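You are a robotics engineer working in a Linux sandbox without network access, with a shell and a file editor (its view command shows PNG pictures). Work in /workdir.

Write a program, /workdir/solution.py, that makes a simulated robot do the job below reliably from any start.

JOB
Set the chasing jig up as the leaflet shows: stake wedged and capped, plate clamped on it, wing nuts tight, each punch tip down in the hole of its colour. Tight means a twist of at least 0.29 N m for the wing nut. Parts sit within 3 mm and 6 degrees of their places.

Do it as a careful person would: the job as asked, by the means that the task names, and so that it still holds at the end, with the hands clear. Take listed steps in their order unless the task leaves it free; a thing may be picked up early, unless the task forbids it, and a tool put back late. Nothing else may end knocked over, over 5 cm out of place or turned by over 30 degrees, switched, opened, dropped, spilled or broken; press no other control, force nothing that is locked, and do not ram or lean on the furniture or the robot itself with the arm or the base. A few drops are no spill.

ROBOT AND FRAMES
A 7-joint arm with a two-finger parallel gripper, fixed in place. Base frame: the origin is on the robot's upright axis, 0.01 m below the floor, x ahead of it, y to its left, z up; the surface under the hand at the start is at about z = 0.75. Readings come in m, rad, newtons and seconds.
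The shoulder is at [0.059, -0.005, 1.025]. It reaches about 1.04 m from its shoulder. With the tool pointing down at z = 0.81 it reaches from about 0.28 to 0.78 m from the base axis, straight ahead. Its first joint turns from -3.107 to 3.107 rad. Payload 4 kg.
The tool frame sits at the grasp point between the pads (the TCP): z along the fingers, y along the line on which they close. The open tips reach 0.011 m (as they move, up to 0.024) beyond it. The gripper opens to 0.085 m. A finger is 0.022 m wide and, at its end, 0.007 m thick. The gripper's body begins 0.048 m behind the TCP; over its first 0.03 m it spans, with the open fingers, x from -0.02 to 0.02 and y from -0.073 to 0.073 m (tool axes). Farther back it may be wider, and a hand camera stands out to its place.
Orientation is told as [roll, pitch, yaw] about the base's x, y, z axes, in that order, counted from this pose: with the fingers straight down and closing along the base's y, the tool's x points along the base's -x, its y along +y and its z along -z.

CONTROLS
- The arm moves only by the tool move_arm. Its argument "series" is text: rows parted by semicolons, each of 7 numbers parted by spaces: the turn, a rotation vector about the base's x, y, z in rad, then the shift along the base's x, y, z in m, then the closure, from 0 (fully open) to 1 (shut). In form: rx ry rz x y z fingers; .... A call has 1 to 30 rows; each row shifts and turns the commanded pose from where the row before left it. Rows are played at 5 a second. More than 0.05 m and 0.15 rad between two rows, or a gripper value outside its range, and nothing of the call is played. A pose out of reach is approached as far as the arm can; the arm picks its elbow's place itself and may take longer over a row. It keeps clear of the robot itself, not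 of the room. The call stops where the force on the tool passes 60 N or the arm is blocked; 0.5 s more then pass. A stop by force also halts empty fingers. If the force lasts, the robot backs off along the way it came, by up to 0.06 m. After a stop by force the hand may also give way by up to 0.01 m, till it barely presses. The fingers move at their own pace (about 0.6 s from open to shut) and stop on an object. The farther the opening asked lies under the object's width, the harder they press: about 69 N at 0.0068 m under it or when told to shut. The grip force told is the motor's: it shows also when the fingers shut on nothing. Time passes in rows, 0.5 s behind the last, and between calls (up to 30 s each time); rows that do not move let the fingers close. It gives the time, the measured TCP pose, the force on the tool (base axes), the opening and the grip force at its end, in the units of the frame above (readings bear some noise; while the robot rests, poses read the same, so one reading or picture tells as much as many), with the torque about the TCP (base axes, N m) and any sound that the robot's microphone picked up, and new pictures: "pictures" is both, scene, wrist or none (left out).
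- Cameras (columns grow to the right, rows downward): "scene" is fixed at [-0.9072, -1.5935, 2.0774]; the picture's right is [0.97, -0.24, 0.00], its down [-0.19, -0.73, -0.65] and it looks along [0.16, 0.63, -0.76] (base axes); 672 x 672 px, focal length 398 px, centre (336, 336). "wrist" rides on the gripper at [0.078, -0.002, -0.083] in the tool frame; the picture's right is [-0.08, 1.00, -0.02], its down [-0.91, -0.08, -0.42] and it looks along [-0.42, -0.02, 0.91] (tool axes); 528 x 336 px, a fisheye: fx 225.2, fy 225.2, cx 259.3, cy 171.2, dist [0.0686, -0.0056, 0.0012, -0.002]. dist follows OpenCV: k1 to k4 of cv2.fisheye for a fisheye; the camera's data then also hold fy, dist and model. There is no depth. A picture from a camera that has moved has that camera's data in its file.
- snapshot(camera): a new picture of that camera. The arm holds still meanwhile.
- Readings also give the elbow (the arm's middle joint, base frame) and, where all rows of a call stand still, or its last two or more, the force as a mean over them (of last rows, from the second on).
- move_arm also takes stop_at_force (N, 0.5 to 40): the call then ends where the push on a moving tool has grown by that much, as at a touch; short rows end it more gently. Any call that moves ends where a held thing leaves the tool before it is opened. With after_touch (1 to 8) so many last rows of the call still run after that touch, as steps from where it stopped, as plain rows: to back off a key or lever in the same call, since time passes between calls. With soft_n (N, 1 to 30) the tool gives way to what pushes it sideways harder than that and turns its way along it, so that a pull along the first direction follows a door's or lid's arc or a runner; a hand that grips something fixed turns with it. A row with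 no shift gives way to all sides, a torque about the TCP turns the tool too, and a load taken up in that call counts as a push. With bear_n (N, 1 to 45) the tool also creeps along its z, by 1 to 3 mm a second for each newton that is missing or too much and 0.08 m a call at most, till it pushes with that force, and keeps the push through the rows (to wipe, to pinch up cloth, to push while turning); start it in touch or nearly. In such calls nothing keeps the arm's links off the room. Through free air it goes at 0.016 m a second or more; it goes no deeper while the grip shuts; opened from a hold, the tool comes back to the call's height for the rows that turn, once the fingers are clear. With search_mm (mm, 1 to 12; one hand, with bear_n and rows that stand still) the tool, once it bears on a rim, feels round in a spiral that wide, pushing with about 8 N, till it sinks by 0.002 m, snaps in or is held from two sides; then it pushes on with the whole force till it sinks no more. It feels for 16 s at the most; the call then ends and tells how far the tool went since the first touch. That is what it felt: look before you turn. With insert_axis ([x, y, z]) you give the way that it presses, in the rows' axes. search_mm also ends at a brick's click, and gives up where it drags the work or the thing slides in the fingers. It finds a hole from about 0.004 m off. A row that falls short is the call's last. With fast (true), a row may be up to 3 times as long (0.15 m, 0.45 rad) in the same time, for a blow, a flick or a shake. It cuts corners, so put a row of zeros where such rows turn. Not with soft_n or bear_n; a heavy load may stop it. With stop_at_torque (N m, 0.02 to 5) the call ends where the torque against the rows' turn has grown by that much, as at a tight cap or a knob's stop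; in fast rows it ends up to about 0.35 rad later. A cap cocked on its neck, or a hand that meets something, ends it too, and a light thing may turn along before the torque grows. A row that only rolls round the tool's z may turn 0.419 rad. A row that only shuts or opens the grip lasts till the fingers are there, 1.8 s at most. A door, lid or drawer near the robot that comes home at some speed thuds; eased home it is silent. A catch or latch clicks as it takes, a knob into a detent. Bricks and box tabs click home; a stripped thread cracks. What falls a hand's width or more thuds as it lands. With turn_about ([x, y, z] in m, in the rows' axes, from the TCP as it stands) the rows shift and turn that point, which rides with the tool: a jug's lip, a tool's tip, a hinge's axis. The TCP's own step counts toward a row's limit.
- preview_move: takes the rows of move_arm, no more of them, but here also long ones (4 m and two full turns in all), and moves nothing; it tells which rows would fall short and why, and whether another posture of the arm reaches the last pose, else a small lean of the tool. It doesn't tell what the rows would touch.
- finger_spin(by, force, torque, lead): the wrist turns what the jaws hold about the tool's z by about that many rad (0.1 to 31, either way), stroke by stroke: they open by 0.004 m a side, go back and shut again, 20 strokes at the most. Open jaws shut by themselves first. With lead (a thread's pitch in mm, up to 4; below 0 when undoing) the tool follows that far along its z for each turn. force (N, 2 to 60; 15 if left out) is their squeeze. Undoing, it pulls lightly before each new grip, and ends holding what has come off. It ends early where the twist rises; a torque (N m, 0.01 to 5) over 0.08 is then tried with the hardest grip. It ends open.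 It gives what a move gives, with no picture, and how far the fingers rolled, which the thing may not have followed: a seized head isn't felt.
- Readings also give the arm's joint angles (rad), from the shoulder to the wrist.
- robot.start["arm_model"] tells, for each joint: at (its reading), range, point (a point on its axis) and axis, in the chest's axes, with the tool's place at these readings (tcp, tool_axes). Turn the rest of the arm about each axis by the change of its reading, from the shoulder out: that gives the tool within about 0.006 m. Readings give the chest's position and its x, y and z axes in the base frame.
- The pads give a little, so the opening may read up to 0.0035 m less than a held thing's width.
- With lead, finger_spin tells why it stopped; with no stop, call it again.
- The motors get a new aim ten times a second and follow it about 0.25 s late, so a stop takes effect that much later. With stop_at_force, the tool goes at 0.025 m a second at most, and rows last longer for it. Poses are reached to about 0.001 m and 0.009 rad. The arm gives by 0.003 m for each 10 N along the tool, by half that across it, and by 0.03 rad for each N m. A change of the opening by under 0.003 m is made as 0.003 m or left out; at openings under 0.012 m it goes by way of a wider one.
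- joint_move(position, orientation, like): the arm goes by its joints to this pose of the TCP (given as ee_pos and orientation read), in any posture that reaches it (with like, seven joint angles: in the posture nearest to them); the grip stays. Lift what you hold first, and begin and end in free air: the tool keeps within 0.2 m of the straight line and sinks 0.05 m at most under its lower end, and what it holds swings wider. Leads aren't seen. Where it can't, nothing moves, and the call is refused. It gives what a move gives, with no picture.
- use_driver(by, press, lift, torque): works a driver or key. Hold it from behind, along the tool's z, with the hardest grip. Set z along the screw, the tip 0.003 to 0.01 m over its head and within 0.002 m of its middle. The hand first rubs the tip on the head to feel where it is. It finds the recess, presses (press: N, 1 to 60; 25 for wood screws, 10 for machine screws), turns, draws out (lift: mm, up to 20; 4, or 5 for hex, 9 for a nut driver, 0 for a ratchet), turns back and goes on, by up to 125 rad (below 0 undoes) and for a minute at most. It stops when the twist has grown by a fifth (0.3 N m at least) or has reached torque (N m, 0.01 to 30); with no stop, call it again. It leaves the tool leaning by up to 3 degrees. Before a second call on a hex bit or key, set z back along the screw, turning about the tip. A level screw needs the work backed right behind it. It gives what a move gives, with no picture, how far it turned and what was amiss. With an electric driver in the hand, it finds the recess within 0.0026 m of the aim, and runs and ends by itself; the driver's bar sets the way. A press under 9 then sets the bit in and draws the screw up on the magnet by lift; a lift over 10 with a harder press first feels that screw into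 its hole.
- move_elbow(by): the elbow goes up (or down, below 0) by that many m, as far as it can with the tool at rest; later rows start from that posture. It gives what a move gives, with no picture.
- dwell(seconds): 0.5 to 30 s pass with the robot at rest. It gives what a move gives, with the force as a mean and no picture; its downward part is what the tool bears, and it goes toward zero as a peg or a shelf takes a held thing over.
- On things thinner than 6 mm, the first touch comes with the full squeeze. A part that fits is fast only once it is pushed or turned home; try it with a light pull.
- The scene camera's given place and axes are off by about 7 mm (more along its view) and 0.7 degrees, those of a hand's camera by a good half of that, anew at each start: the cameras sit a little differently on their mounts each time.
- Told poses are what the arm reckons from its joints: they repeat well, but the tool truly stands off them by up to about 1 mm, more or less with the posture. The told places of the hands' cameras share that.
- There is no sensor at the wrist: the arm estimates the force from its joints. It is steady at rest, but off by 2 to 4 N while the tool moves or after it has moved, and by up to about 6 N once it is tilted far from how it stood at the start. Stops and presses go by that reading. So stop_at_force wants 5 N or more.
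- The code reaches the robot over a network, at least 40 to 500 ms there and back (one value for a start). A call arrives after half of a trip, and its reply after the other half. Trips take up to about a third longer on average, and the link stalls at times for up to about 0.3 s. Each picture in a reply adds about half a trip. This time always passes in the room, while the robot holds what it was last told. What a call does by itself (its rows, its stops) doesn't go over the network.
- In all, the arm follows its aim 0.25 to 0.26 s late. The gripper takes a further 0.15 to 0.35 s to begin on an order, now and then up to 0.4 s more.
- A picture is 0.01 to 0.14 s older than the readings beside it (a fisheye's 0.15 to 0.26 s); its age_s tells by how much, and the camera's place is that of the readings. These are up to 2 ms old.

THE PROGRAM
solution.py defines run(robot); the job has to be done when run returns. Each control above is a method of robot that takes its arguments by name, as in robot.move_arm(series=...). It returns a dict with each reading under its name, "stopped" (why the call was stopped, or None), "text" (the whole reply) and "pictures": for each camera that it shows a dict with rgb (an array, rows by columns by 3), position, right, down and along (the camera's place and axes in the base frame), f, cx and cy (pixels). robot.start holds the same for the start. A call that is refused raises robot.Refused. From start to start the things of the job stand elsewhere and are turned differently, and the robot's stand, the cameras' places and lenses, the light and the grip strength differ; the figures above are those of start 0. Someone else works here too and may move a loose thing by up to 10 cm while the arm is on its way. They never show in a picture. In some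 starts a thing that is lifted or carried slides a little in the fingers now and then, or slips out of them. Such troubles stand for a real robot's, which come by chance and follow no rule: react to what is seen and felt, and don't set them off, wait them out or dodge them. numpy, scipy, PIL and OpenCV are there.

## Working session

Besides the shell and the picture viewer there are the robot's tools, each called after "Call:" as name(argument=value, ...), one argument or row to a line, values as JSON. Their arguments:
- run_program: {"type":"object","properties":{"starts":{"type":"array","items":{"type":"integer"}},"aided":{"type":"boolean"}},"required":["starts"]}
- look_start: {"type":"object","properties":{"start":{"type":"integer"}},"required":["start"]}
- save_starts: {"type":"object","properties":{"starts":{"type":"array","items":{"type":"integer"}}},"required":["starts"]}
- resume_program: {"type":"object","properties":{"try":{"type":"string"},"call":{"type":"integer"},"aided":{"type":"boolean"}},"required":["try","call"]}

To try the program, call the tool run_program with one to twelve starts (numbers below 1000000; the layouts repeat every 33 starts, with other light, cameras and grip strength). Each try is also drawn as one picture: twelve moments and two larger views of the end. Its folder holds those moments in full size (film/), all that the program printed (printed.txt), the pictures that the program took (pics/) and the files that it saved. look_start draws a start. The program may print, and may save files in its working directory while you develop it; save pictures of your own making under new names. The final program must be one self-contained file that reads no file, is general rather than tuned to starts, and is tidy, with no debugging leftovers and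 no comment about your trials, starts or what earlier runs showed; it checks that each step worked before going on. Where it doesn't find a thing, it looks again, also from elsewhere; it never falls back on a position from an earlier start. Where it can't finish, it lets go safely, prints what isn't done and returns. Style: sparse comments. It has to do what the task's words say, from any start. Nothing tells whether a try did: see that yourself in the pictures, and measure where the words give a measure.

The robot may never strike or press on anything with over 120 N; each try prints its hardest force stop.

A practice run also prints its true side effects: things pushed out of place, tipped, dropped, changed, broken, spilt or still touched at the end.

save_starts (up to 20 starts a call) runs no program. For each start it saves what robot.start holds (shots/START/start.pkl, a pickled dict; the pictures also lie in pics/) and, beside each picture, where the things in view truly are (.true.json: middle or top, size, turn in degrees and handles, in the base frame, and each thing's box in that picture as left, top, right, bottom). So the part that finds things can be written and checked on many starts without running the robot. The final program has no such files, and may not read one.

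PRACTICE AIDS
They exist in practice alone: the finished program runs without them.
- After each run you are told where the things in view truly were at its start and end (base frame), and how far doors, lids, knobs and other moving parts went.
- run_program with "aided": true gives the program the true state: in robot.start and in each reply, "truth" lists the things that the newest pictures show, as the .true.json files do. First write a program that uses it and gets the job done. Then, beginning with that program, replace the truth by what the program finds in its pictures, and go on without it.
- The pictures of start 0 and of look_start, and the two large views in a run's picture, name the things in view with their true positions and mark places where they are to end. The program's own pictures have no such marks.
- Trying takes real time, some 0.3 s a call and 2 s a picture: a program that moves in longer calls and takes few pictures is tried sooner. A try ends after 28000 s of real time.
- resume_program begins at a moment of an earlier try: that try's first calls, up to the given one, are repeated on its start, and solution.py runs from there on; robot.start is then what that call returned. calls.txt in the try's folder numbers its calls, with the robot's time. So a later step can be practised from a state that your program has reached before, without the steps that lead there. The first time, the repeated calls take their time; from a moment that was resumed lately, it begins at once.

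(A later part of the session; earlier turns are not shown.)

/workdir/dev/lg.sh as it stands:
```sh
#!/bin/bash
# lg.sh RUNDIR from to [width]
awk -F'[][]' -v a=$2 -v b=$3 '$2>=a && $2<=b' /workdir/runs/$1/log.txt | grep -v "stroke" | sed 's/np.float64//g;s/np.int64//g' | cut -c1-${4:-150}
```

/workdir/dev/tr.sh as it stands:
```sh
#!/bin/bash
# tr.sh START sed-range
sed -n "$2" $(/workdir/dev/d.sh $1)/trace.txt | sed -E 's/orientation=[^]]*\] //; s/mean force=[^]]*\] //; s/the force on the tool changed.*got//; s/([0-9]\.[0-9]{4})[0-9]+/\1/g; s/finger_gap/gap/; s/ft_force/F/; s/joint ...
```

View /workdir/pics/m.png

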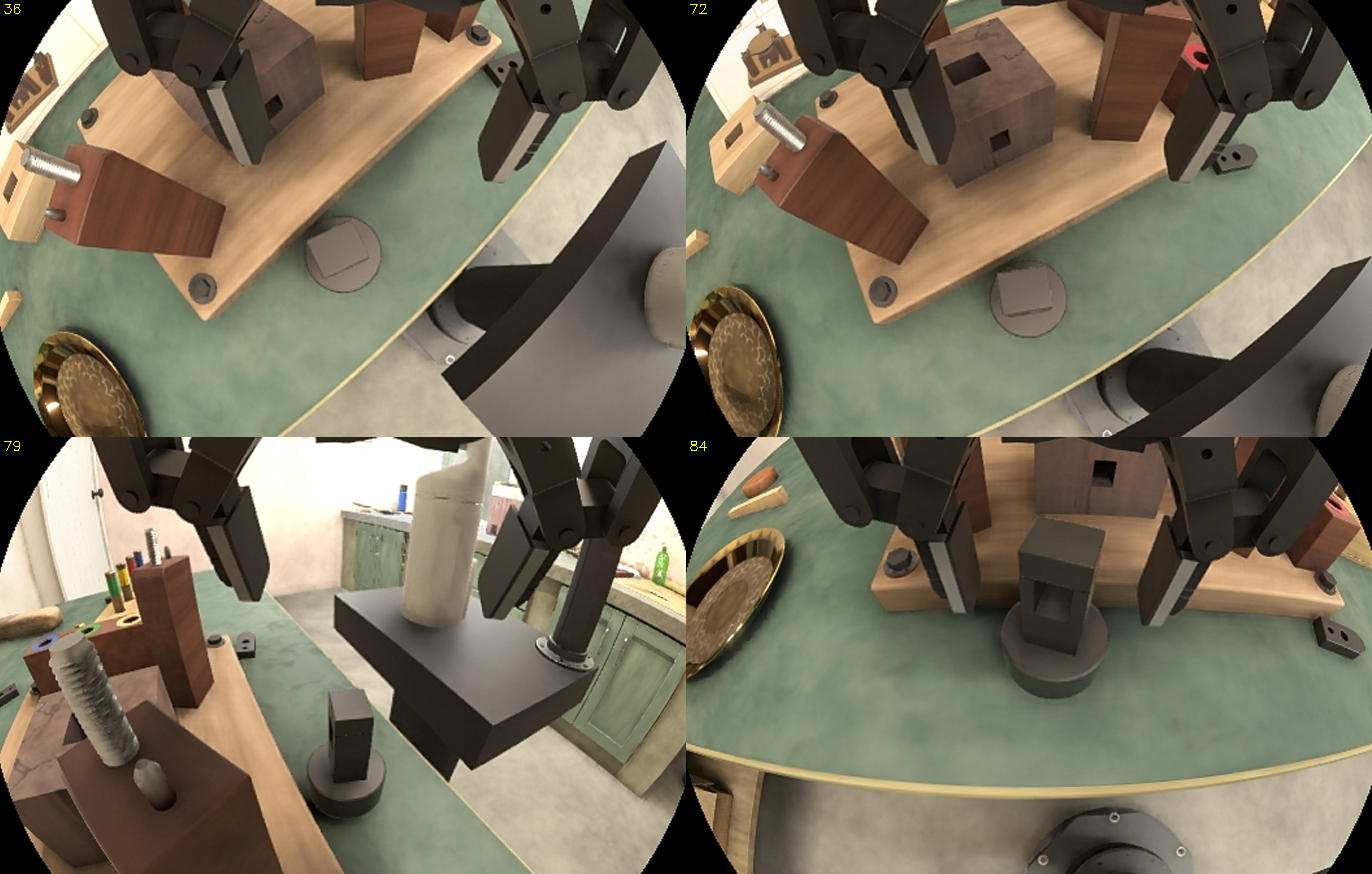

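```bash
cd /workdir && cat src/b_parts.py src/d_see.py; cat runs/061_start3011/*.txt | grep -i "truly" | head -3 | cut -c1-600; ls runs/061_start3011 | head -30; cat dev/d.sh
```

```text
# ---------------------------------------------------------------- models

ORIGIN = (0, 0, 0)
FRONT = pose(R=np.array([[0, 0, -1], [-1, 0, 0], [0, 1, 0]]))
SIDE = pose(R=rot(EX * np.pi / 2))
POSTS = [flat(ORIGIN, k * 120 * DEG) for k in range(3)]
HOLES = [(-50.6 + 44.7 * k, -158.3) for k in range(4)]
BOARD_TOP, BLOCK_TOP, RACK_TOP, POST_TOP, STUD_TOP = 23.1, 82.4, 71.9, 131.1, 154.5
BLOCK, STUD, SLOT_FLOOR = 38.9, 95.3, 44


def draw_jig(shape):
    shape.prism(rect(-96.7, 134.8, -184.1, 130.1), 0, BOARD_TOP)
    shape.prism(rect(-BLOCK, BLOCK, -BLOCK, BLOCK), BOARD_TOP, BLOCK_TOP)
    shape.mark(rect(-9.8, 9.8, -11.8, 11.8), BLOCK_TOP)
    shape.mark(rect(-6.2, 6.2, SLOT_FLOOR, 60.4), BLOCK, FRONT)
    post = np.array([(82.2, BOARD_TOP), (118.1, BOARD_TOP), (118.1, POST_TOP), (84.6, POST_TOP), (82.2, 126)])
    for T in POSTS:
        shape.prism(post, -12.3, 12.3, T @ SIDE)
        shape.prism(circle(3.1, STUD, n=12), POST_TOP, STUD_TOP, T, smooth=True, foot=False)
    shape.prism(rect(-69.4, 102.7, -175.5, -141.1), BOARD_TOP, RACK_TOP)
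    for x, y in HOLES:
        shape.mark(circle(14.2, x, y, 16), RACK_TOP)
        shape.mark(circle(6.8, x, y, 12), RACK_TOP)
    for x, y in rect(-83, 121, -170, 116):
        shape.solid(np.vstack([lifted(circle(9, x, y, 6), z) for z in (BOARD_TOP, BOARD_TOP + 7)]))


def draw_stake(shape):
    shape.prism(circle(24, n=36), 50.4, 73.2, smooth=True)
    shape.prism(rect(-9.8, 9.8, -11.6, 11.6), 0, 50.4, top=False)
    for yaw in (0, np.pi):
        shape.mark(rect(-6.5, 6.5, 10.8, 29.2), 9.8, flat(ORIGIN, yaw) @ FRONT)


def draw_wedge(shape):
    shape.prism(np.array([(-60.5, 0), (60.5, 0), (60.5, 9.8), (-60.5, 19.2)]), -5.8, 5.8, SIDE)


def draw_cap(shape):
    shape.prism(circle(28.2, n=48), 0, 16.3, smooth=True)


def draw_plate(shape):
    shape.prism(circle(79.2, n=64), 17, 18.4, smooth=True, hollow=True)
    floor, rim = circle(51, n=12), circle(78, n=12)
    shape.solid(np.vstack([lifted(floor, z) for z in (0, 1.4)]))
    for i in range(12):
        shape.solid(np.vstack([lifted(ring[[i - 1, i]], z + dz) for ring, z in ((floor, 0), (rim, 17)) for dz in (0, 1.3)]))


def draw_dog(shape):
    half = [(-25.7, 4.6), (-15.3, 10.5), (22.9, 10.5)]
    shape.prism(np.array([(x, -y) for x, y in half] + half[::-1]), 0, 9.8)
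    shape.mark(circle(4.2, n=14), 9.8)
    shape.mark(circle(2.6, 15.3, n=10), 9.8)


def draw_nut(shape):
    shape.prism(circle(7.4), 0, 10.6, smooth=True)
    shape.mark(circle(7.4), 10.6)
    shape.mark(circle(3.3, n=14), 10.6)
    wing = np.array([(6.8, 2.8), (13, 5.5), (18.4, 10.2), (19.2, 14), (18.7, 18.3), (16, 19.8), (11.8, 19), (6.8, 10.6)])
    for yaw in (0, np.pi):
        shape.prism(wing, -1.7, 1.7, flat(ORIGIN, yaw) @ FRONT, smooth=True)


def draw_punch(shape):
    shape.prism(circle(5.9), 0, 24, smooth=True, top=False, taper=0.25)
    shape.prism(circle(5.9), 24, 94.2, smooth=True, foot=False)
    for z in (24, 65.5, 88.5):
        shape.belt(circle(6.1), z)


def draw_stand(shape):
    shape.prism(rect(-89.5, 89.5, -29, 29), 0, 50.5)


def draw_keeper(shape):
    shape.prism(rect(-38.5, 38.5, -38.5, 38.5), 0, 38)


class Kind:
    """A kind of thing. A rest is a tilt and a spin that it can lie at, and the turn after which it looks the same."""

    def __init__(self, name, count, draw, step, rests):
        self.name, self.count, self.draw, self.step, self.angles = name, count, draw, step, np.array(rests) * DEG

    def resize(self, scale):
        self.mm = scale * MM
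        self.shape = Shape(self.step, self.mm)
        self.draw(self.shape)
        self.shape.finish()
        self.corners = np.vstack(self.shape.corners)
        self.hull = np.vstack([self.corners, self.shape.points[::3]])
        self.middle = (self.corners.min(axis=0) + self.corners.max(axis=0)) / 2
        self.radius = norm(self.corners - self.middle).max()
        self.rests = [(resting(self, rot(EY * tilt) @ rot(EZ * spin)), period) for tilt, spin, period in self.angles]


def resting(kind, R, spot=ORIGIN):
    """The pose of a thing with these axes that touches the level of a spot, with its middle above it."""
    return pose(spot - np.r_[(R @ kind.middle)[:2], (kind.corners @ R[2]).min()], R)


JIG = Kind("jig", 1, draw_jig, 6, [])
STAKE = Kind("stake", 1, draw_stake, 2, [(0, 0, 0), (74.3, 0, 360), (76.2, 90, 360), (79, 40, 360), (79, -40, 360), (180, 0, 90)])
WEDGE = Kind("wedge", 1, draw_wedge, 3, [(0, 0, 360)])
CAP = Kind("cap", 1, draw_cap, 3, [(0, 0, 0)])
PLATE = Kind("plate", 1, draw_plate, 6, [(0, 0, 0)])
DOG = Kind("dog", 3, draw_dog, 2, [(0, 0, 360), (90, 90, 360)])
NUT = Kind("wing nut", 3, draw_nut, 1.5, [(0, 0, 180), (90, 0, 360), (90, 17, 360), (90, -17, 360), (121, 0, 360)])
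PUNCH = Kind("punch", 4, draw_punch, 2, [(90, 0, 360)])
STAND = Kind("punch stand", 1, draw_stand, 6, [(0, 0, 180)])
KEEPER = Kind("keeper", 1, draw_keeper, 6, [(0, 0, 90), (90, 0, 180)])
KINDS = [JIG, STAKE, WEDGE, CAP, PLATE, DOG, NUT, PUNCH, STAND, KEEPER]


class Thing:
    def __init__(self, kind, T):
        self.kind, self.T, self.moves, self.hole = kind, T, 0, None

    @property
    def middle(self):
        return apply(self.T, self.kind.middle)

    @property
    def floor(self):
        return apply(self.T, self.kind.corners)[:, 2].min()


def solids_of(things, level=0.0):
    """The corners of those solids of some things that reach above a level."""
    solids = [apply(thing.T, corners) for thing in things for corners in thing.kind.shape.corners]
    return [solid for solid in solids if solid[:, 2].max() > level]


def unhidden(things):
    """A test for which points an eye sees past these things."""
    def keep(points, eye):
        seen = np.ones(len(points), bool)
        for thing in things:
            back = inv(thing.T)
            seen &= ~thing.kind.shape.hides(apply(back, points), apply(back, eye))
        return seen
    return keep


# ---------------------------------------------------------------- finding things

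CELL = 2 * MM
# How far the height, roll and tilt of a lying thing may be off its rest.
ROLLING = {NUT: (1e-4, 0.03, 1e-6), STAKE: (3e-4, 0.3, 0.01)}


def level_grid(centre, half, cell):
    steps = np.arange(-round(half / cell), round(half / cell) + 1) * cell
    return centre + steps[:, None, None] * EX + steps[None, :, None] * EY


def peaks(score, size, floor):
    spots = np.argwhere((score == ndimage.maximum_filter(score, size)) & (score > floor))
    return spots[np.argsort(-score[tuple(spots.T)])]


def fill(image, corners, value):
    """Paints the hull of some (row, column) positions."""
    cv2.fillConvexPoly(image, cv2.convexHull(np.round(corners[:, 1::-1] * 16).astype(np.int32)), value, shift=4)


def sized_pose(x):
    return flat(x[:3], x[3]) @ np.diag([x[4], x[4], x[4], 1])


def jig_guesses(view, table):
    """Jig poses (x, y, z, yaw, scale) that put the rack on four dark holes in a row."""
    grid = level_grid(np.r_[view.eye[:2], table + RACK_TOP * MM], 0.42, 1.5 * MM)
    uv = view.project(grid)
    light = np.log(cv2.GaussianBlur(sample(view.rgb, uv).max(axis=2), (0, 0), 1.2) + 10)
    around = [np.roll(light, step, (0, 1)) for step in np.round(circle(7, n=10)).astype(int)]
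    score = (np.min(around, axis=0) - light) * (sample(view.clear, uv) > 0.99)
    holes = grid[tuple(peaks(score, 13, 0.25)[:25].T)]
    for a, b in itertools.permutations(holes, 2):
        scale = norm(b - a) / ((HOLES[3][0] - HOLES[0][0]) * MM)
        if 0.8 < scale < 1.3 and all(norm(holes - a - (b - a) * t).min() < 0.005 for t in (1 / 3, 2 / 3)):
            T = flat(a, bearing(b - a))
            yield np.r_[apply(T, -np.r_[HOLES[0], RACK_TOP] * MM * scale), yaw_of(T), scale]


def features(view, uv):
    return np.dstack([edge_field(sample(view.rgb, uv)), view.foreign(uv)])


def top_view(views, grid, solids, layers=features):
    """Layers on a level grid, blended from the views past some solids, and how well each cell was seen."""
    total, weights = np.zeros(grid.shape, np.float32), np.zeros(grid.shape[:2], np.float32)
    for view in views:
        reach = 1.3 * (view.eye[2] - grid[0, 0, 2])
        rows = np.flatnonzero(np.abs(grid[:, 0, 0] - view.eye[0]) < reach)
        cols = np.flatnonzero(np.abs(grid[0, :, 1] - view.eye[1]) < reach)
        if min(len(rows), len(cols)) < 5:
            continue
        near = np.s_[rows[0]:rows[-1] + 1, cols[0]:cols[-1] + 1]
        uv, rays = view.project(grid[near]), view.eye - grid[near]
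        weight = sample(view.clear * ~view.cover(solids, 1), uv) * (0.3 / norm(rays)) ** 4 * unit(rays)[..., 2] ** 6
        total[near] += weight[..., None] * layers(view, uv)
        weights[near] += weight
    return total / (weights[..., None] + 1e-3), weights


def template(kind, T, size):
    """What `top_view` would show of a thing near the origin."""
    index, _ = kind.shape.visible(apply(inv(T), 2 * EZ))
    spots = np.round(apply(T, kind.shape.points[index])[:, :2] / CELL).astype(int) + size
    angles = 2 * bearing(T[:3, :3] @ kind.shape.tangents[index].T)
    image = np.zeros((2 * size + 1, 2 * size + 1, 3), np.float32)
    np.add.at(image, tuple(spots.T), np.c_[np.cos(angles), np.sin(angles), 0 * angles] / len(index))
    inside = np.zeros(image.shape[:2], np.uint8)
    for corners in kind.shape.corners:
        fill(inside, apply(T, corners) / CELL + size, 1)
    ring = cv2.dilate(inside, disc(3)) - inside
    image[..., 2] = (inside / inside.sum() - ring / ring.sum()) / 2
    return image


def guesses(kind, views, centre, half, known, allowed, count):
    """Likely poses of a thing that rests at the height of `centre`: for each way it can lie, a few spots and turns."""
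    size = int(kind.radius / CELL) + 5
    grid, solids = level_grid(centre, half + size * CELL, CELL), solids_of(known, centre[2] + MM)
    for rest, period in kind.rests:
        index, _ = kind.shape.visible(apply(inv(rest), 2 * EZ))
        seen, _ = top_view(views, grid + EZ * np.median(apply(rest, kind.shape.points[index])[:, 2]), solids)
        yaws = np.linspace(0, period, int(period * min(size / 3, 10)) + 1, endpoint=False)
        patterns = [template(kind, flat(ORIGIN, yaw) @ rest, size) for yaw in yaws]
        spots = peaks(functools.reduce(np.maximum, (cv2.matchTemplate(seen, p, cv2.TM_CCORR) for p in patterns)), size, 0.28)
        for i, j in np.maximum(spots[allowed(grid[tuple(spots.T + size)])][:count] - 5, 0):
            window = seen[i:i + 2 * size + 11, j:j + 2 * size + 11]
            scores = np.array([cv2.matchTemplate(window, p, cv2.TM_CCORR) for p in patterns])
            floor = 0.8 * scores.max()
            while scores.max() > floor:
                k, di, dj = np.unravel_index(scores.argmax(), scores.shape)
                scores[abs(wrap(yaws - yaws[k], period or 1)) < 35 * DEG] = 0
                yield flat(grid[i + di + size, j + dj + size], yaws[k]) @ rest


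def settle(kind, T, views, keep, reaches=(5, 3, 2, 2)):
    """The best fitting pose near T. A thing keeps its height and tilt, unless it lies on a round side."""
    def place(x):
        return shifted(turned(T @ flat(ORIGIN, x[3]), np.cross(EZ, T[:3, 2]) * x[4] + EZ * x[5], middle), x[:3])

    middle = apply(T, kind.middle)
    play = ROLLING[kind] if kind in ROLLING and abs(T[2, 2]) < 0.4 else (1e-4, 1e-6, 1e-6)
    return Fit(kind.shape, views, place, np.zeros(6), [0.005, 0.005, *play, 0.2], reaches, keep).T


def best_views(views, point, count=3):
    clear = [view for view in views if sample(view.clear, view.project(point[None]))[0] > 0.99]
    return sorted(clear, key=lambda view: norm(view.eye - point))[:count]
calls.txt
film
film.png
log.txt
pics
printed.txt
solution.py
state_02_32.bin
trace.txt
v0002.pkl
v0004.pkl
v0006.pkl
v0008.pkl
v0010.pkl
v0012.pkl
v0014.pkl
v0016.pkl
v0018.pkl
v0020.pkl
v0022.pkl
v0024.pkl
v0026.pkl
v0028.pkl
v0030.pkl
v0032.pkl
v0036.pkl
v0038.pkl
v0040.pkl
v0044.pkl
v0048.pkl
#!/bin/bash
ls -d /workdir/runs/*_start$1 | sort -V | tail -1
```

```bash
cd /workdir && dev/tr.sh 3011 '80,88p' 420; dev/lg.sh 061_start3011 137 400 170; cat runs/061_start3011/printed.txt | tail -5 | cut -c1-300
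```

```text
80 move_arm {'n': 1, 'd': [0.0, 0.0, 0.0], 'g': 66.3} -> ee_pos=[0.3056, 0.2266, 0.8854] F=[-0.9, -2.9, 0.1] torque=[0.17, -0.2, -0.34] gap=0.066 g=0.0 q=[0.834, 0.635, 0.0, 1.667, 0.103, 1.353, 0.162] joints allow=[4.538, -3.84]
81 move_arm {'n': 1, 'd': [0.0, 0.0, 12.4], 'g': 66.3} -> ee_pos=[0.3053, 0.2264, 0.8981] F=[0.6, -3.0, 0.9] torque=[0.37, 0.18, -0.21] gap=0.066 g=0.1 q=[0.834, 0.613, -0.002, 1.655, 0.103, 1.384, 0.166] joints allow=[4.538, -3.84]
82 joint_move {'position': [0.3041, 0.2110, 0.8978], 'orientation': [0.0, 0.0, -0.0246], 'like': [0.0105, 0.3529, -0.8919, 2.1216, 0.3737, 0.8283, 1.9866]} -> ee_pos=[0.3041, 0.2106, 0.898] F=[-0.4, 0.3, -0.6] torque=[-0.13, -0.01, -0.07] gap=0.066 g=0.1 q=[0.021, 0.377, -0.876, 2.103, 0.393, 0.826, 1.983]
83 move_arm {'n': 5, 'd': [0.0, 0.0, -100.0], 'g': 66.3} -> ee_pos=[0.304, 0.2107, 0.7981] F=[-0.7, -0.8, -1.4] torque=[0.11, 0.0, -0.03] gap=0.0663 g=0.0 q=[0.255, 0.583, -0.613, 2.231, 0.689, 0.518, 1.709] joints allow=[6.283, -1.92]
84 move_arm {'pictures': 'wrist', 'n': 1, 'd': [0.0, 0.0, 0.0], 'g': 66.3} -> ee_pos=[0.304, 0.2106, 0.7981] F=[-0.5, -1.1, -1.0] torque=[0.16, 0.02, -0.07] gap=0.066 g=0.0 q=[0.257, 0.581, -0.611, 2.232, 0.691, 0.517, 1.707] joints allow=[6.283, -1.92]
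85 move_arm {'stop_at_force': 9, 'n': 2, 'd': [0.7, -0.1, -40.0], 'g': 66.3} -> stopped=stopped in row 2: 
86 move_arm {'n': 2, 'd': [0.0, 0.0, 40.0], 'g': 66.3} -> ee_pos=[0.3042, 0.2102, 0.8032] F=[-1.8, -1.2, 0.2] torque=[0.15, -0.13, -0.22] gap=0.066 g=0.1 q=[0.237, 0.572, -0.635, 2.229, 0.684, 0.532, 1.714] joints allow=[6.283, -1.92]
87 move_arm {'n': 2, 'd': [0.0, 0.0, 60.0], 'g': 66.3} -> ee_pos=[0.3045, 0.2105, 0.8631] F=[-2.0, -0.2, -0.5] torque=[-0.24, -0.15, 0.1] gap=0.066 g=0.0 q=[0.082, 0.452, -0.819, 2.157, 0.503, 0.724, 1.878] joints allow=[6.283, -2.094]
88 joint_move {'position': [0.3218, 0.1646, 0.8635], 'orientation': [1.1102e-16, 0.1745, -1.0471], 'like': [0.3883, 0.3154, 5.2772e-17, 2.2110, -0.2849, 0.6586, 1.9356]} -> ee_pos=[0.3219, 0.1637, 0.8634] F=[-0.3, 0.3, -0.2] torque=[-0.19, 0.12, -0.03] gap=0.066 g=0.0 q=[0.407, 0.314, 0.03, 2.213, -0.297, 0.661, 1.955]
[137] sighted stake 0.04 0.64 rest 180/0 0 
[146]   slant rest 180/0 
[146] plan stake inf
[146]   detour crosswise 3.37
[150] hover stake 0.61 [0.7 0.5 0. ] 
[152] TROUBLE the stake was not gripped
[170] stock [('plate', (1.29)), ('keeper', (1.27)), ('punch stand', (1.12)), ('punch', (3)), ('punch', (0)), ('punch', (1)), ('punch', (2)), ('cap', (1.42)), ('stake', (0
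[174] sighted stake 0.04 0.71 rest 180/0 0 
[183]   slant rest 180/0 
[183] plan stake inf
[183]   detour crosswise 3.84
[188] hover stake 0.61 [ 0.7  1.3 -0. ] 
[190] TROUBLE the stake was not gripped
[193] sighted stake 0.04 0.64 rest 180/0 0 
[200]   slant rest 180/0 
[200] plan stake inf
[200]   detour crosswise 4.39
[205] hover stake 0.74 [-1.7  1.4  0. ] 
[207] TROUBLE the stake was not gripped
[209] sighted stake 0.04 0.62 rest 180/0 0 
[216]   slant rest 180/0 
[216] plan stake inf
[216]   detour crosswise 3.98
[221] hover stake 0.9 [ 1.3 -0.6  0. ] 
[223] TROUBLE the stake was not gripped
[226] sighted stake 0.04 0.73 rest 180/0 0 
[233]   slant rest 180/0 
[233] plan stake inf
[233]   detour crosswise 4.85
[240] hover stake 0.58 [0.6 1.6 0. ] 
[242] TROUBLE the stake was not gripped
[242] Traceback (most recent call last):
[243] ===== end t 701.2
Stopped because the stake was not gripped. Not done: set the stake, feed the wedge, drive the wedge, cap the stake, lay the plate, centre the plate, set dog 1, set dog 2, set dog 3, start wing nut 1, tighten wing nut 1, start wing nut 2, tighten wing nut 2, start wing nut 3, tighten wing nut 3, rack
```

```bash
cd /workdir && cat src/g_plan.py src/e_arm.py
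```

```text
# ---------------------------------------------------------------- grasps and clearance

ALL_ROUND = np.arange(0, 360, 15) * DEG
ANY, ACROSS, ALONG = [heading(angle) for angle in ALL_ROUND], (EY, -EY), (EX, -EX)
PLATE_SLOPE = 20 * DEG

# A grip: its cost, the point between the pads, the closing lines, the width there, how far the tips should
# reach past the point and how far below it they may, and whether it suits the thing's place in the jig.
Grip = collections.namedtuple("Grip", "cost point lines width depth room final")
GRIPS = {
    STAKE: [Grip(0, (0, 0, 62), ANY, 48.3, 8, 8, True)],
    WEDGE: [Grip(cost, (x, 0, 8.5), ACROSS, 11.6, 6, 6.5, x < -20)
            for cost, x in ((0.1, -50), (0, -38), (0.1, -28), (0, -6), (0.5, 20))],
    CAP: [Grip(0, (0, 0, 10), ANY, 56.5, 6, 7, True)],
    DOG: [Grip(0, (1, 0, 6), ACROSS, 21.2, 4, 4, True), Grip(0.4, (14, 0, 6), ACROSS, 21.2, 4, 4, True),
          Grip(0.6, (-11, 0, 6), ACROSS, 21.2, 4, 4, True), Grip(0.6, (-1.4, 0, 6), ALONG, 49.2, 4, 4, False)],
    NUT: [Grip(0, (0, 0, 14), ACROSS, 38.7, 6, 7, True), Grip(0.1, (0, 0, 16), ACROSS, 38.7, 6, 14.5, False)],
    PUNCH: [Grip(0, (0, 0, 82), ANY, 11.5, 10, 25, True)],
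}

# A grasp: its cost, the tool's pose, the thing's pose in the tool once it is held, its width and the opening.
Grasp = collections.namedtuple("Grasp", "cost tool hold width opening")


class Held:
    """A thing in the fingers: its pose in the tool frame, the opening on it, where it was taken and how it looked."""

    def __init__(self, thing, hold, width, taken_at):
        self.thing, self.hold, self.width, self.taken_at = thing, hold, width, taken_at
        self.first_hold, self.origin, self.shape = hold, thing.T, thing.kind.shape

    def tool_for(self, T):
        return T @ inv(self.hold)


def tip_reach(gap):
    return finger_outlines(gap)[0][0][0][1] * MM


def pad_spot(R, depth, limits):
    """Where on the pads (x, and how far in from the tips) a point sits best if they may sink only so far under it."""
    x, inset = np.meshgrid(np.arange(-9, 9.1, 0.5) * MM, np.linspace(1.5 * MM, depth, 12))
    merit = np.minimum(inset, 11 * MM - np.abs(x)) + 0.3 * inset - 0.1 * np.abs(x)
    for down, room in ((down @ R, room) for down, room in limits):
        merit[11 * MM * abs(down[0]) - x * down[0] + inset * down[2] > room + 1e-5] = -1
    best = np.unravel_index(merit.argmax(), merit.shape)
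    return (x[best], inset[best]) if merit[best] > 0 else None


def makeshift_grips(thing):
    """Grips across any level line on which the pads would meet the thing about face to face."""
    middle = thing.kind.middle / thing.kind.mm
    points = thing.kind.shape.points / thing.kind.mm - middle
    for angle, offset in itertools.product(ALL_ROUND[:12], (0, -7, 7)):
        x, y, _ = axes = rot(EZ * angle).T @ thing.T[:3, :3]
        u, v, w = axes @ points[abs(points @ x - offset) < 10].T
        near, far = v < v.min() + 0.5, v > v.max() - 0.5
        skew = max(u[near].min() - u[far].max(), u[far].min() - u[near].max(), 0) / np.ptp(v)
        if skew < 0.25 and np.ptp(v) < 60:
            point = middle + [offset, (v.min() + v.max()) / 2, min(w[near].mean(), w[far].mean())] @ axes
            yield Grip(1.5 + 5 * skew + abs(offset) / 14, point, (y, -y), np.ptp(v), 5, 99, False)


def side_grasps(thing, final):
    """Grasps with the closing line level, and for a mere move also ones that lean sideways."""
    kind, mm, floor = thing.kind, thing.kind.mm, thing.floor
    pitches = np.arange(-70, 71, 10) * DEG
    if final and kind is not PUNCH:
        pitches = [] if not upright(thing.T) else [0] if kind is NUT else pitches
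    grips = [(grip, pitches) for grip in GRIPS[kind] if grip.final or not final]
    if not final:
        grips += [(grip, [0]) for grip in makeshift_grips(thing)]
    for grip, pitches in grips:
        for line, pitch in itertools.product(np.array(grip.lines) @ thing.T[:3, :3].T, pitches):
            y, sink = unit(line * [1, 1, 0]), max(0.0, abs(line[2]) * grip.width * mm / 2 - 1.5 * MM)
            point, width = apply(thing.T, np.array(grip.point) * mm) - EZ * sink, grip.width * mm * (line @ y)
            clearance = np.clip(point[2] - floor - 3 * MM, 0.4 * MM, 1.6 * MM)
            R = rot(y * pitch) @ np.c_[np.cross(EZ, y), y, -EZ]
            limits = [(-EZ, point[2] - floor - clearance), (-thing.T[:3, 2], grip.room * mm)]
            spot = abs(line[2]) < 0.4 and pad_spot(R, grip.depth * mm, limits)
            if not spot:
                continue
            tool = pose(point - R @ [spot[0], 0, tip_reach(width) - spot[1]], R)
            cost = grip.cost + 1.5 * abs(pitch) + max(0, 3.5 - spot[1] / MM) / 2 + 50 * sink
            hold = inv(tool) @ thing.T
            # The stake is heavy at full stretch, and the camera should see the wedge's tip.
            cost += 40 * overreach(tool) * (kind is STAKE) + 1.2 * (kind is WEDGE and hold[0, 0] < 0)
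            for extra, slack in ((0, 0.016), (0.7, 0.008)):
                yield Grasp(cost + extra, tool, hold, width, width + slack)
            for roll in np.array([-16, -7, 7, 16] if kind in (WEDGE, DOG) and not final else []) * DEG:
                if (width + 0.011) * abs(roll) < spot[1] + MM:
                    leaning = shifted(turned(tool, R[:, 0] * roll, point), EZ * (width / 2 + 0.009) * abs(roll))
                    yield Grasp(cost + 1.5 + 4 * abs(roll), leaning, hold, width, width + 0.008)


def rim_grasps(plate):
    """Pinches of the plate's sloping wall, with one finger under it and just above the table."""
    for angle, side, roll in itertools.product(ALL_ROUND, (-1, 1), np.array([54, 48, 40, 32]) * DEG):
        tip = apply(plate.T, (EZ * 13.5 - heading(angle) * 67) * PLATE.mm)
        axes = [plate.T[:3, :3] @ hand(angle - side * np.pi / 2, 0, side * a) for a in (roll, np.pi / 2 - PLATE_SLOPE)]
        tool, level = (pose(tip - R[:, 2] * tip_reach(0), R) for R in axes)
        opening = 2 * ((13.5 * PLATE.mm - 1.5 * MM) / np.sin(roll) - 7.5 * MM)
        yield Grasp(5 * abs(50 * DEG - roll), tool, inv(level) @ plate.T, 0.004, opening)


def head_grasps(stake):
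    """For a stake that lies in a tight place: grasps that lean round its axis, and pinches of its head's faces."""
    axis, width = stake.T[:3, 2], 22.8 * STAKE.mm
    for grasp, roll in itertools.product(side_grasps(stake, False), np.array([-24, -12, 12, 24]) * DEG):
        if grasp.width > 45 * STAKE.mm:
            tool = shifted(turned(grasp.tool, axis * roll, stake.middle), EZ * 0.008 * abs(roll))
            yield grasp._replace(cost=grasp.cost + 4 * abs(roll), tool=tool, hold=inv(tool) @ stake.T)
    for y, pitch in itertools.product((axis, -axis), np.arange(-45, 46, 15) * DEG):
        z = rot(axis * pitch) @ unit(axis * axis[2] - EZ)
        tip = apply(stake.T, EZ * 61.8 * STAKE.mm) - z * 15.5 * STAKE.mm
        tool = pose(tip - z * tip_reach(width), np.c_[np.cross(y, z), y, z])
        yield Grasp(2 + abs(pitch), tool, inv(tool) @ stake.T, width, width + 0.016)


def grasps(thing, final):
    yield from rim_grasps(thing) if thing.kind is PLATE else side_grasps(thing, final)
    if thing.kind is STAKE and abs(thing.T[2, 2]) < 0.4 and not final:
        yield from head_grasps(thing)


@functools.lru_cache(None)
def finger_points(gap_mm):
    points = []
    for outline, half in finger_outlines(gap_mm * MM):
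        for a, b in zip(np.array(outline), np.roll(outline, 1, axis=0)):
            points += [(x, side * y, z) for y, z in np.linspace(a, b, int(norm(b - a) / 9) + 1, endpoint=False)
                       for side in (-1, 1) for x in np.linspace(-half, half, int(half / 4) + 2)]
    return np.array(points) * MM


def body_points(eye):
    """Points on the gripper's body and its plug, the wrist, the camera and its bracket, in the tool frame."""
    rings = [lifted(circle(36 if z > -110 else 48, n=14), z) for z in range(-66, -340, -18)]
    rings += itertools.product([-54], (-16, 0, 16), (-83, -105, -127))
    x, y, z = eye / MM
    rings += [lifted(circle(radius, x - inward, y, 10), z + dz)
              for radius, inward, dz in ((8, 0, 8), (21, 0, 2), (24, -2, -12), (24, 0, -28), (24, 15, -45))]
    return np.vstack(rings) * MM


class Terrain:
    """Heights that the hand has to stay above, widened by a small, a middling and a large margin."""

    def __init__(self, bench, things, body):
        heights = np.maximum(bench.clutter, bench.relief(things))
        self.bench, self.body, self.costs = bench, body, {}
        self.maps = [cv2.dilate(heights, disc(radius)) for radius in (1, 4, 11)]

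    def depth(self, points, margin):
        return (self.bench.at(self.maps[margin], points) - points[:, 2]).max()

    def cost(self, T, gap):
        """How awkward and how tight a tool pose is; infinite where it can't be taken."""
        key = (T.round(4) + 0.0).tobytes(), gap
        if key not in self.costs:
            fingers, body = apply(T, finger_points(round(gap / MM))), apply(T, self.body)
            if self.depth(fingers, 0) > -0.001 or self.depth(body, 1) > -0.003:
                self.costs[key] = np.inf
            else:
                self.costs[key] = (strain(T) + 0.8 * (self.depth(fingers, 1) > 0)
                                   + 0.2 * (self.depth(fingers, 2) > 0) + 0.5 * (self.depth(body, 2) > -0.015))
        return self.costs[key]

    def cheapest(self, options, limit=np.inf):
        """Of options (cost, [(tool pose, gap, weight), ...], result), the total cost and the result of the best."""
        best = None
        for cost, stations, result in sorted(options, key=lambda option: option[0]):
            for T, gap, weight in stations:
                if cost < limit:
                    cost += weight * self.cost(T, gap)
            if cost < limit:
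                limit, best = cost, result
        return limit, best


# ---------------------------------------------------------------- arm

SHOULDER = np.array([0.06, 0.0, 1.025])
UPPER_ARM, FOREARM, WRIST = 0.4208, 0.3143, 0.3095
OPEN = 0.085


class Trouble(Exception):
    """A step did not work."""


class Gone(Trouble):
    """A thing is not where it was."""

    def __init__(self, thing):
        super().__init__(f"the {thing.kind.name} is not where it was")
        self.thing = thing


def wrist_of(T):
    return T[:3, 3] - T[:3, 2] * WRIST - SHOULDER


def overreach(T):
    """How far the wrist is beyond the distance at which the shoulder still lifts with ease."""
    return max(0.0, norm(wrist_of(T)[:2]) - 0.63)


def wrist_turn(T):
    """Roughly the angle of the last joint."""
    return wrap(bearing(T[:3, 1]) - bearing(T[:3, 3]) + np.pi / 2)


def angle_about(a, b, axis):
    return np.arctan2((np.cross(a, b) * axis).sum(-1), (a * b).sum(-1))


def postures(T):
    """Strain and joint angles for a tool pose, at each swivel of the elbow. From 100 on it can't be taken."""
    w, z = wrist_of(T), T[:3, 2]
    d, swivel, side = norm(w), np.arange(-48, 49, 6) * DEG, unit(np.cross(EZ, w))
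    lift = np.arccos(np.clip((UPPER_ARM ** 2 + d ** 2 - FOREARM ** 2) / (2 * UPPER_ARM * d), -1, 0.999))
    out = np.cos(swivel)[:, None] * np.cross(w / d, side) + np.sin(swivel)[:, None] * side
    upper = np.cos(lift) * w / d + np.sin(lift) * out
    fore = unit(w - upper * UPPER_ARM)
    ahead = np.where(upper[:, :2] @ w[:2] < 0, -1, 1)
    axis2, axis4, axis6 = unit(np.cross(EZ, upper)) * ahead[:, None], unit(np.cross(upper, fore)), unit(np.cross(fore, z))
    q = np.c_[bearing(upper.T * ahead), ahead * np.arccos(upper[:, 2]), -angle_about(axis2, axis4, upper),
              angle_about(upper, fore, axis4), -angle_about(axis4, axis6, fore), angle_about(fore, z, axis6),
              -angle_about(axis6, -T[:3, 1], z)]
    near = np.c_[(q[:, 5] - 1.7) / 0.27, (0.6 - q[:, 5]) / 0.3, (np.abs(q[:, 6]) - 2.55) / 0.4,
                 (np.abs(q[:, 4]) - 1.5) / 0.7, (np.abs(q[:, 0]) - 1.45) / 0.4]
    beyond = (near.max(axis=1) > 1) | (not 0.262 < d < 0.728 or norm(w[:2]) < 0.2)
    return swivel ** 2 * 2 + (np.maximum(near, 0) ** 2).sum(1) + max(0, (d - 0.68) / 0.05) ** 2 + 100 * beyond, q


def strain(T):
    least = postures(T)[0].min()
    return least if least < 100 else np.inf


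def posture(T, *later):
    """Joint angles for a pose, with the elbow where it also suits the poses that follow."""
    strains, joints = postures(T)
    return joints[np.argmin(strains + sum(postures(other)[0] for other in later))]


def posture_like(T, joints):
    return min(postures(T)[1], key=lambda q: norm(q - joints))


def tool_at(q):
    T = pose(SHOULDER)
    for turn, bend, length in ((q[0], q[1], UPPER_ARM), (-q[2], q[3], FOREARM), (-q[4], q[5], WRIST)):
        T = T @ pose(R=rot(EZ * turn) @ rot(EY * bend)) @ pose(EZ * length)
    return T @ flat(ORIGIN, np.pi - q[6])


def level_way(a, b):
    """Postures between two others that keep the tool on an even arc round the base, as far as the joints allow."""
    start, end = tool_at(a)[:3, 3], tool_at(b)[:3, 3]
    turn = EZ * wrap(bearing(end) - bearing(start))
    for t in (0.25, 0.5, 0.75):
        q = a + t * (b - a)
        T = pose(rot(turn * t) @ (start + t * (rot(-turn) @ end - start)), tool_at(q)[:3, :3])
        near = [other for cost, other in zip(*postures(T)) if cost < 100 and norm(other - q) < 1]
        yield min(near, key=lambda other: norm(other - q), default=q)


def raised(T, height):
    """The pose lifted to at least a height, and drawn in as far as the reach then demands."""
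    limit, T = max(0.71, norm(wrist_of(T))), shifted(T, EZ * max(0.0, height - T[2, 3]))
    w = wrist_of(T)
    return shifted(T, heading(bearing(w)) * min(0.0, np.sqrt(max(limit ** 2 - w[2] ** 2, 0.0)) - norm(w[:2])))


def above(T, height):
    """The pose lifted to a height, or as near to it as the arm can still hold the tool that way."""
    lifts = (raised(T, z) for z in np.arange(height, T[2, 3], -0.02))
    return next((high for high in lifts if np.isfinite(strain(high))), T)


def between(A, B, step=0.045, turn=0.14):
    shift, vector = B[:3, 3] - A[:3, 3], rotvec(B[:3, :3] @ A[:3, :3].T)
    n = int(max(1, np.ceil(norm(shift) / step), np.ceil(norm(vector) / turn)))
    return [pose(A[:3, 3] + shift * t, rot(vector * t) @ A[:3, :3]) for t in np.arange(1, n + 1) / n]


def series(start, poses, closure):
    rows = []
    for A, B in zip([start] + poses, poses):
        row = np.r_[rotvec(B[:3, :3] @ A[:3, :3].T), B[:3, 3] - A[:3, 3], closure]
        rows.append(" ".join(f"{v:.6f}" for v in row))
    return "; ".join(rows)


class Arm:
    """The robot's controls, worked with absolute poses. `aim` follows the commanded pose."""

    def __init__(self, robot):
        self.robot, self.closure, self.optics = robot, 0.0, Optics()
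        self.note(robot.start)
        self.aim = self.tool

    def note(self, reply):
        self.reply = reply
        self.tool = pose(reply["ee_pos"], Rotation.from_euler("xyz", reply["orientation"]).as_matrix() @ TOOL_DOWN)
        self.gap, self.torque, self.joints = reply["finger_gap"], reply["torque"][2], np.array(reply["joint angles"])
        self.force = np.array(reply["ft_force"])  #D
        return reply

    def play(self, poses, turn=0.148, **options):
        """Moves through the poses; False where it was stopped or fell short."""
        poses = [T for A, B in zip([self.aim] + poses, poses) for T in between(A, B, 0.049, turn)]
        for i in range(0, len(poses), 30):
            part = poses[i:i + 30]
            reply = self.note(self.robot.move_arm(series=series(self.aim, part, self.closure), **options))
            if reply["stopped"] or "out of reach" in reply["text"]:
                self.aim = self.tool
                return False
            self.aim = self.tool if "bear_n" in options else part[-1]
        return True

    def line(self, T, step=0.045, **options):
        if overreach(self.aim) and T[2, 3] > self.aim[2, 3]:
            step = min(step, 0.006)
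        return np.allclose(self.aim, T, atol=1e-5) or self.play(between(self.aim, T, step), **options)

    def move(self, by, step=0.02, **options):
        return self.line(shifted(self.aim, by), step, **options)

    def twist(self, angle, rise=0.0, **options):
        """Rolls the downward tool about its own axis, anticlockwise as seen from above."""
        parts = np.linspace(0, 1, int(abs(angle) / 0.4) + 2)[1:]
        return self.play([self.aim @ flat(-EZ * rise * t, -angle * t) for t in parts], 0.41, **options)

    def settle(self, T):
        """In free air: a fine move from the measured pose, in the whole steps that the arm can make."""
        shift = np.round((T - self.tool)[:3, 3] / MM) * MM
        turn = np.round(rotvec(T[:3, :3] @ self.tool[:3, :3].T) / (0.5 * DEG)) * 0.5 * DEG
        self.aim = self.tool
        if shift.any() or turn.any():
            self.line(shifted(turned(self.tool, turn, self.tool[:3, 3]), shift), 0.01)

    def press(self, goal, way, force, past=0.004, step=0.003):
        """Advances along a way until a little past the goal or until it is held up; gives what is left to go."""
        left = (goal - self.tool)[:3, 3] @ way
        for _ in range(4):
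            free = self.move(way * max(0, (goal - self.aim)[:3, 3] @ way + past), step, stop_at_force=force)
            before, left = left, (goal - self.tool)[:3, 3] @ way
            if free or left < 0.001 or before - left < 0.001:
                break
        return left

    def joint_move(self, T, joints):
        """Gives the reply, or None where the move is refused."""
        angles = Rotation.from_matrix(T[:3, :3] @ TOOL_DOWN).as_euler("xyz")
        with contextlib.suppress(self.robot.Refused):
            self.note(self.robot.joint_move(position=T[:3, 3].tolist(), orientation=angles.tolist(), like=joints.tolist()))
            self.aim = self.tool if self.reply["stopped"] else T
            return self.reply

    def swing(self, joints, T=None):
        """Goes by the joints to a posture, or to the pose T in nearly that posture; at close quarters it feels its way."""
        stops = np.linspace(self.joints, joints, int(abs(joints - self.joints)[:4].max() / 0.9) + 2)
        for a, b in zip(stops, stops[1:]):
            goal = T if T is not None and np.allclose(b, joints) else tool_at(b)
            rows = [*map(tool_at, np.linspace(a, b, 31)[1:-1]), goal]
            while rows and not self.joint_move(goal, b):
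                log('REFUSED', len(rows), a.round(2), b.round(2))  #D
                if not self.play(rows[:10], stop_at_force=15):
                    return False
                del rows[:10]
            if self.reply["stopped"]:
                return False
        return True

    def jaws(self, gap):
        closure = float(np.clip(1 - gap / OPEN, 0, 1))
        if closure != self.closure:
            self.closure = closure
            self.play([self.aim])

    def view(self):
        return View(self.reply["pictures"]["wrist"], self.tool, self.gap, self.optics)

    def look(self):
        self.play([self.aim], pictures="wrist")
        return self.view()
```

```bash
cd /workdir && grep -E "^(85|134|151|189|206|222|241) " runs/061_start3011/trace.txt | cut -c1-800; cat dev/st.py; cat dev/util.py | head -60
```

```text
85 move_arm {'stop_at_force': 9, 'n': 2, 'd': [0.7, -0.1, -40.0], 'g': 66.3} -> stopped=stopped in row 2: the force on the tool changed by as much as was asked; the commanded pose now lies on the row's line, as far along as the tool got ee_pos=[0.3043, 0.2104, 0.7628] orientation=[0.002, -0.002, -0.025] ft_force=[0.8, -1.3, 0.6] torque=[0.22, 0.26, -0.07] finger_gap=0.066 grip_force=0.0 joint angles=[0.354, 0.656, -0.482, 2.255, 0.81, 0.4, 1.602] joints allow=[6.283, -1.92] stopped in r=the force on the tool changed by as much as was asked; the commanded pose now lies on the row's line, as far along as the tool got
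134 move_arm {'stop_at_force': 9, 'n': 2, 'd': [-0.7, 0.3, -40.0], 'g': 66.3} -> stopped=stopped in row 2: the force on the tool changed by as much as was asked; the commanded pose now lies on the row's line, as far along as the tool got ee_pos=[0.3037, 0.2092, 0.7628] orientation=[0.0, 0.0, 3.077] ft_force=[-1.0, -2.1, -0.1] torque=[0.18, -0.02, -0.19] finger_gap=0.0663 grip_force=0.0 joint angles=[0.384, 0.646, -0.435, 2.258, 0.75, 0.38, -1.518] joints allow=[3.491, -5.236] stopped in r=the force on the tool changed by as much as was asked; the commanded pose now lies on the row's line, as far along as the tool got
151 move_arm {'stop_at_force': 9, 'n': 2, 'd': [0.4, 0.3, -40.0], 'g': 66.3} -> stopped=stopped in row 2: the force on the tool changed by as much as was asked; the commanded pose now lies on the row's line, as far along as the tool got ee_pos=[0.3046, 0.2101, 0.7631] orientation=[0.0, 0.0, 0.583] ft_force=[-1.9, -1.4, 1.6] torque=[-0.07, -0.25, -0.17] finger_gap=0.066 grip_force=0.0 joint angles=[0.337, 0.663, -0.503, 2.251, 0.827, 0.414, 2.196] joints allow=[6.283, -1.222] stopped in r=the force on the tool changed by as much as was asked; the commanded pose now lies on the row's line, as far along as the tool got
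189 move_arm {'stop_at_force': 9, 'n': 2, 'd': [0.4, 0.8, -40.0], 'g': 66.3} -> stopped=stopped in row 2: the force on the tool changed by as much as was asked; the commanded pose now lies on the row's line, as far along as the tool got ee_pos=[0.3042, 0.2103, 0.7629] orientation=[-0.002, -0.001, -0.066] ft_force=[-1.4, -0.6, 1.2] torque=[-0.04, -0.08, -0.13] finger_gap=0.066 grip_force=0.0 joint angles=[0.347, 0.661, -0.494, 2.253, 0.824, 0.41, 1.546] joints allow=[6.283, -1.92] stopped in r=the force on the tool changed by as much as was asked; the commanded pose now lies on the row's line, as far along as the tool got
206 move_arm {'stop_at_force': 9, 'n': 2, 'd': [-1.0, 0.9, -40.0], 'g': 66.3} -> stopped=stopped in row 2: the force on the tool changed by as much as was asked; the commanded pose now lies on the row's line, as far along as the tool got ee_pos=[0.3036, 0.2102, 0.763] orientation=[0.0, 0.002, 2.929] ft_force=[0.2, 1.4, -0.4] torque=[-0.46, 0.25, 0.03] finger_gap=0.066 grip_force=0.0 joint angles=[1.04, 0.62, 0.449, 2.285, -0.744, 0.379, -0.173] joints allow=[3.491, -5.236] stopped in r=the force on the tool changed by as much as was asked; the commanded pose now lies on the row's line, as far along as the tool got
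222 move_arm {'stop_at_force': 9, 'n': 2, 'd': [0.8, -0.4, -40.0], 'g': 58.3} -> stopped=stopped in row 2: the force on the tool changed by as much as was asked; the commanded pose now lies on the row's line, as far along as the tool got ee_pos=[0.3043, 0.2096, 0.7629] orientation=[0.0, 0.0, -0.52] ft_force=[-0.6, -1.5, 1.0] torque=[0.11, -0.11, -0.11] finger_gap=0.058 grip_force=0.0 joint angles=[0.36, 0.654, -0.471, 2.255, 0.792, 0.4, 1.126] joints allow=[6.283, -2.443] stopped in r=the force on the tool changed by as much as was asked; the commanded pose now lies on the row's line, as far along as the tool got
241 move_arm {'stop_at_force': 9, 'n': 2, 'd': [0.3, 0.9, -40.0], 'g': 66.3} -> stopped=stopped in row 2: the force on the tool changed by as much as was asked; the commanded pose now lies on the row's line, as far along as the tool got ee_pos=[0.3036, 0.2104, 0.7629] orientation=[-0.002, 0.002, 0.515] ft_force=[-1.5, -2.1, 0.8] torque=[0.17, -0.18, -0.05] finger_gap=0.0663 grip_force=0.1 joint angles=[0.349, 0.66, -0.492, 2.253, 0.812, 0.41, 2.138] joints allow=[6.283, -1.396] stopped in r=the force on the tool changed by as much as was asked; the commanded pose now lies on the row's line, as far along as the tool got
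exec(open('/workdir/dev/util.py').read())
import os,types
os.chdir('/tmp'); exec(open('/workdir/dev/hooks.py').read()); os.chdir('/workdir')
def log(*a): print(*a)
def job_at(start,i):
    r=rundir(start) if '_' in str(start) else sorted(glob.glob(f'/workdir/runs/*_start{start}'))[-1]
    j=Job.__new__(Job); j.arm=types.SimpleNamespace(optics=Optics(),gap=.06,joints=np.zeros(7)); j.held=None
    load_state(j,open(glob.glob(r+'/state_%02d_*'%i)[0]).read()); j.arm.aim=pose([.45,0,1.05],hand(np.pi)); j.dir=r; return j
import sys,glob,pickle,functools,time,json
for f in sorted(glob.glob('/workdir/src/[a-y]_*.py')): exec(compile(open(f).read(),f,'exec'))
np.set_printoptions(precision=4,suppress=True,linewidth=160)
def tool_of(d): return pose(d['ee_pos'],Rotation.from_euler('xyz',d['orientation']).as_matrix()@TOOL_DOWN)
def told(w):
    u,_,vt=np.linalg.svd(np.array([w['right'],w['down'],w['along']]).T); return pose(w['position'],u@vt)
def oldview(f,start,mount,gap=0.085):
    st=pickle.load(open(f'/workdir/shots/{start}/start.pkl','rb'))
    X=inv(told(st['pictures']['wrist']))@tool_of(st)
    w=pickle.load(open(f,'rb'))['pictures']['wrist']
    return View(w,told(w)@X,gap,mount)
def overlay(v,items,z=2,crop=None,mask=False,gain=1):
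    im=np.clip(v.rgb*gain,0,255).astype(np.uint8)
    x0=y0=0
    if crop is not None:
        c,h=crop; c=v.project(c); x0=int(np.clip(c[0]-h,0,528-2*h)); y0=int(np.clip(c[1]-h,0,336-2*h)); im=im[y0:y0+2*h,x0:x0+2*h]
    im=cv2.resize(im,None,fx=z,fy=z,interpolation=cv2.INTER_CUBIC)
    for sh,T,s in items:
        i,_=sh.visible(apply(inv(T),v.eye)/s)
        for u in v.project(apply(T,sh.points[i]*s)):
            cv2.circle(im,tuple(np.round(((u-[x0,y0]+.5)*z-.5)*8).astype(int)),7,(0,255,255),-1,cv2.LINE_AA,3)
    if mask:
        cs,_=cv2.findContours((v.clear>0).astype(np.uint8),cv2.RETR_LIST,cv2.CHAIN_APPROX_NONE)
        cv2.polylines(im,[((c-[x0,y0]+.5)*z).astype(np.int32) for c in cs],True,(255,0,255))
    return np.ascontiguousarray(im[::-1,::-1])
def sheet(ims,cols,name='m',labels=None):
    ims=[np.ascontiguousarray(i) for i in ims]
    if labels:
        for i,l in zip(ims,labels): cv2.putText(i,str(l),(3,13),0,0.45,(255,255,0),1)
    while len(ims)%cols: ims.append(ims[0]*0)
    cv2.imwrite(f'/workdir/pics/{name}.png',np.vstack([np.hstack(ims[i:i+cols]) for i in range(0,len(ims),cols)])[:,:,::-1])
def loadview(f,mount=None):
    d=pickle.load(open(f,'rb')); w=d['w']; w['rgb']=cv2.imdecode(w['png'],1)
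    o=mount or Optics()
    if mount is None: o.mount=d['mount']; o.green=d.get('green',o.green)
    v=View(w,d['tool'],d['gap'],o); v.truth=d['truth']; v.n=int(f[-8:-4]); return v
def lastrun(k=1): return sorted(glob.glob('/workdir/runs/*'),key=lambda s:int(s.split('/')[-1].split('_')[0]))[-k]
def rundir(n):
    n=str(n).split('_'); return glob.glob('/workdir/runs/%03d_start%s'%(int(n[0]),n[1] if len(n)>1 else '*'))[0]
def ortho(v,T,half,px=400,grid=5,gain=1):
    g=(np.arange(px)-px/2+.5)/px*2*half
    X,Y=np.meshgrid(g,-g); P=apply(T,np.stack([X,Y,0*X],-1)*MM)
    im=np.clip(cv2.remap(v.rgb,v.project(P).astype(np.float32),None,cv2.INTER_CUBIC)*gain,0,255).astype(np.uint8)
    if grid:
      for x in np.arange(-(half//grid)*grid,half,grid):
        for y in np.arange(-(half//grid)*grid,half,grid):
            cv2.circle(im,(int(px/2+x*px/2/half),int(px/2-y*px/2/half)),2 if x==0 or y==0 else 1,(255,0,255) if x==0 or y==0 else (0,255,255),-1)
    return im
def alltruth(V,start=None):
    T={}
    L=[t for v in V for t in v.truth or []]
    if start is not None and start<33:
        for c in ('scene','wrist'): L+=json.load(open(f'/workdir/shots/{start}/pics/000_{c}.true.json'))['things']
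    for t in L: T[(t['name'],round(t['centre'][0],2),round(t['centre'][1],2))]=t
    return list(T.values())
def survey_run(r):
    mount=Optics(); V=[loadview(f,mount) for f in sorted(glob.glob(rundir(r)+'/v*.pkl'))]; JIG.resize(1)
    F=max([Fit(JIG.shape,[V[0]],sized_pose,g,[.02,.02,.003,.1,.1],[8,6,4,3]) for g in jig_guesses(V[0],.745)],key=lambda f:f.quality)
    F=Fit(JIG.shape,V,sized_pose,np.r_[F.x,np.zeros(6)],[.01,.01,.02,.05,.05]+[.004]*3+[.007]*3,[10,8,6,4,3,2,2],calibrate=True)
    mount.mount=F.x[5:]
```

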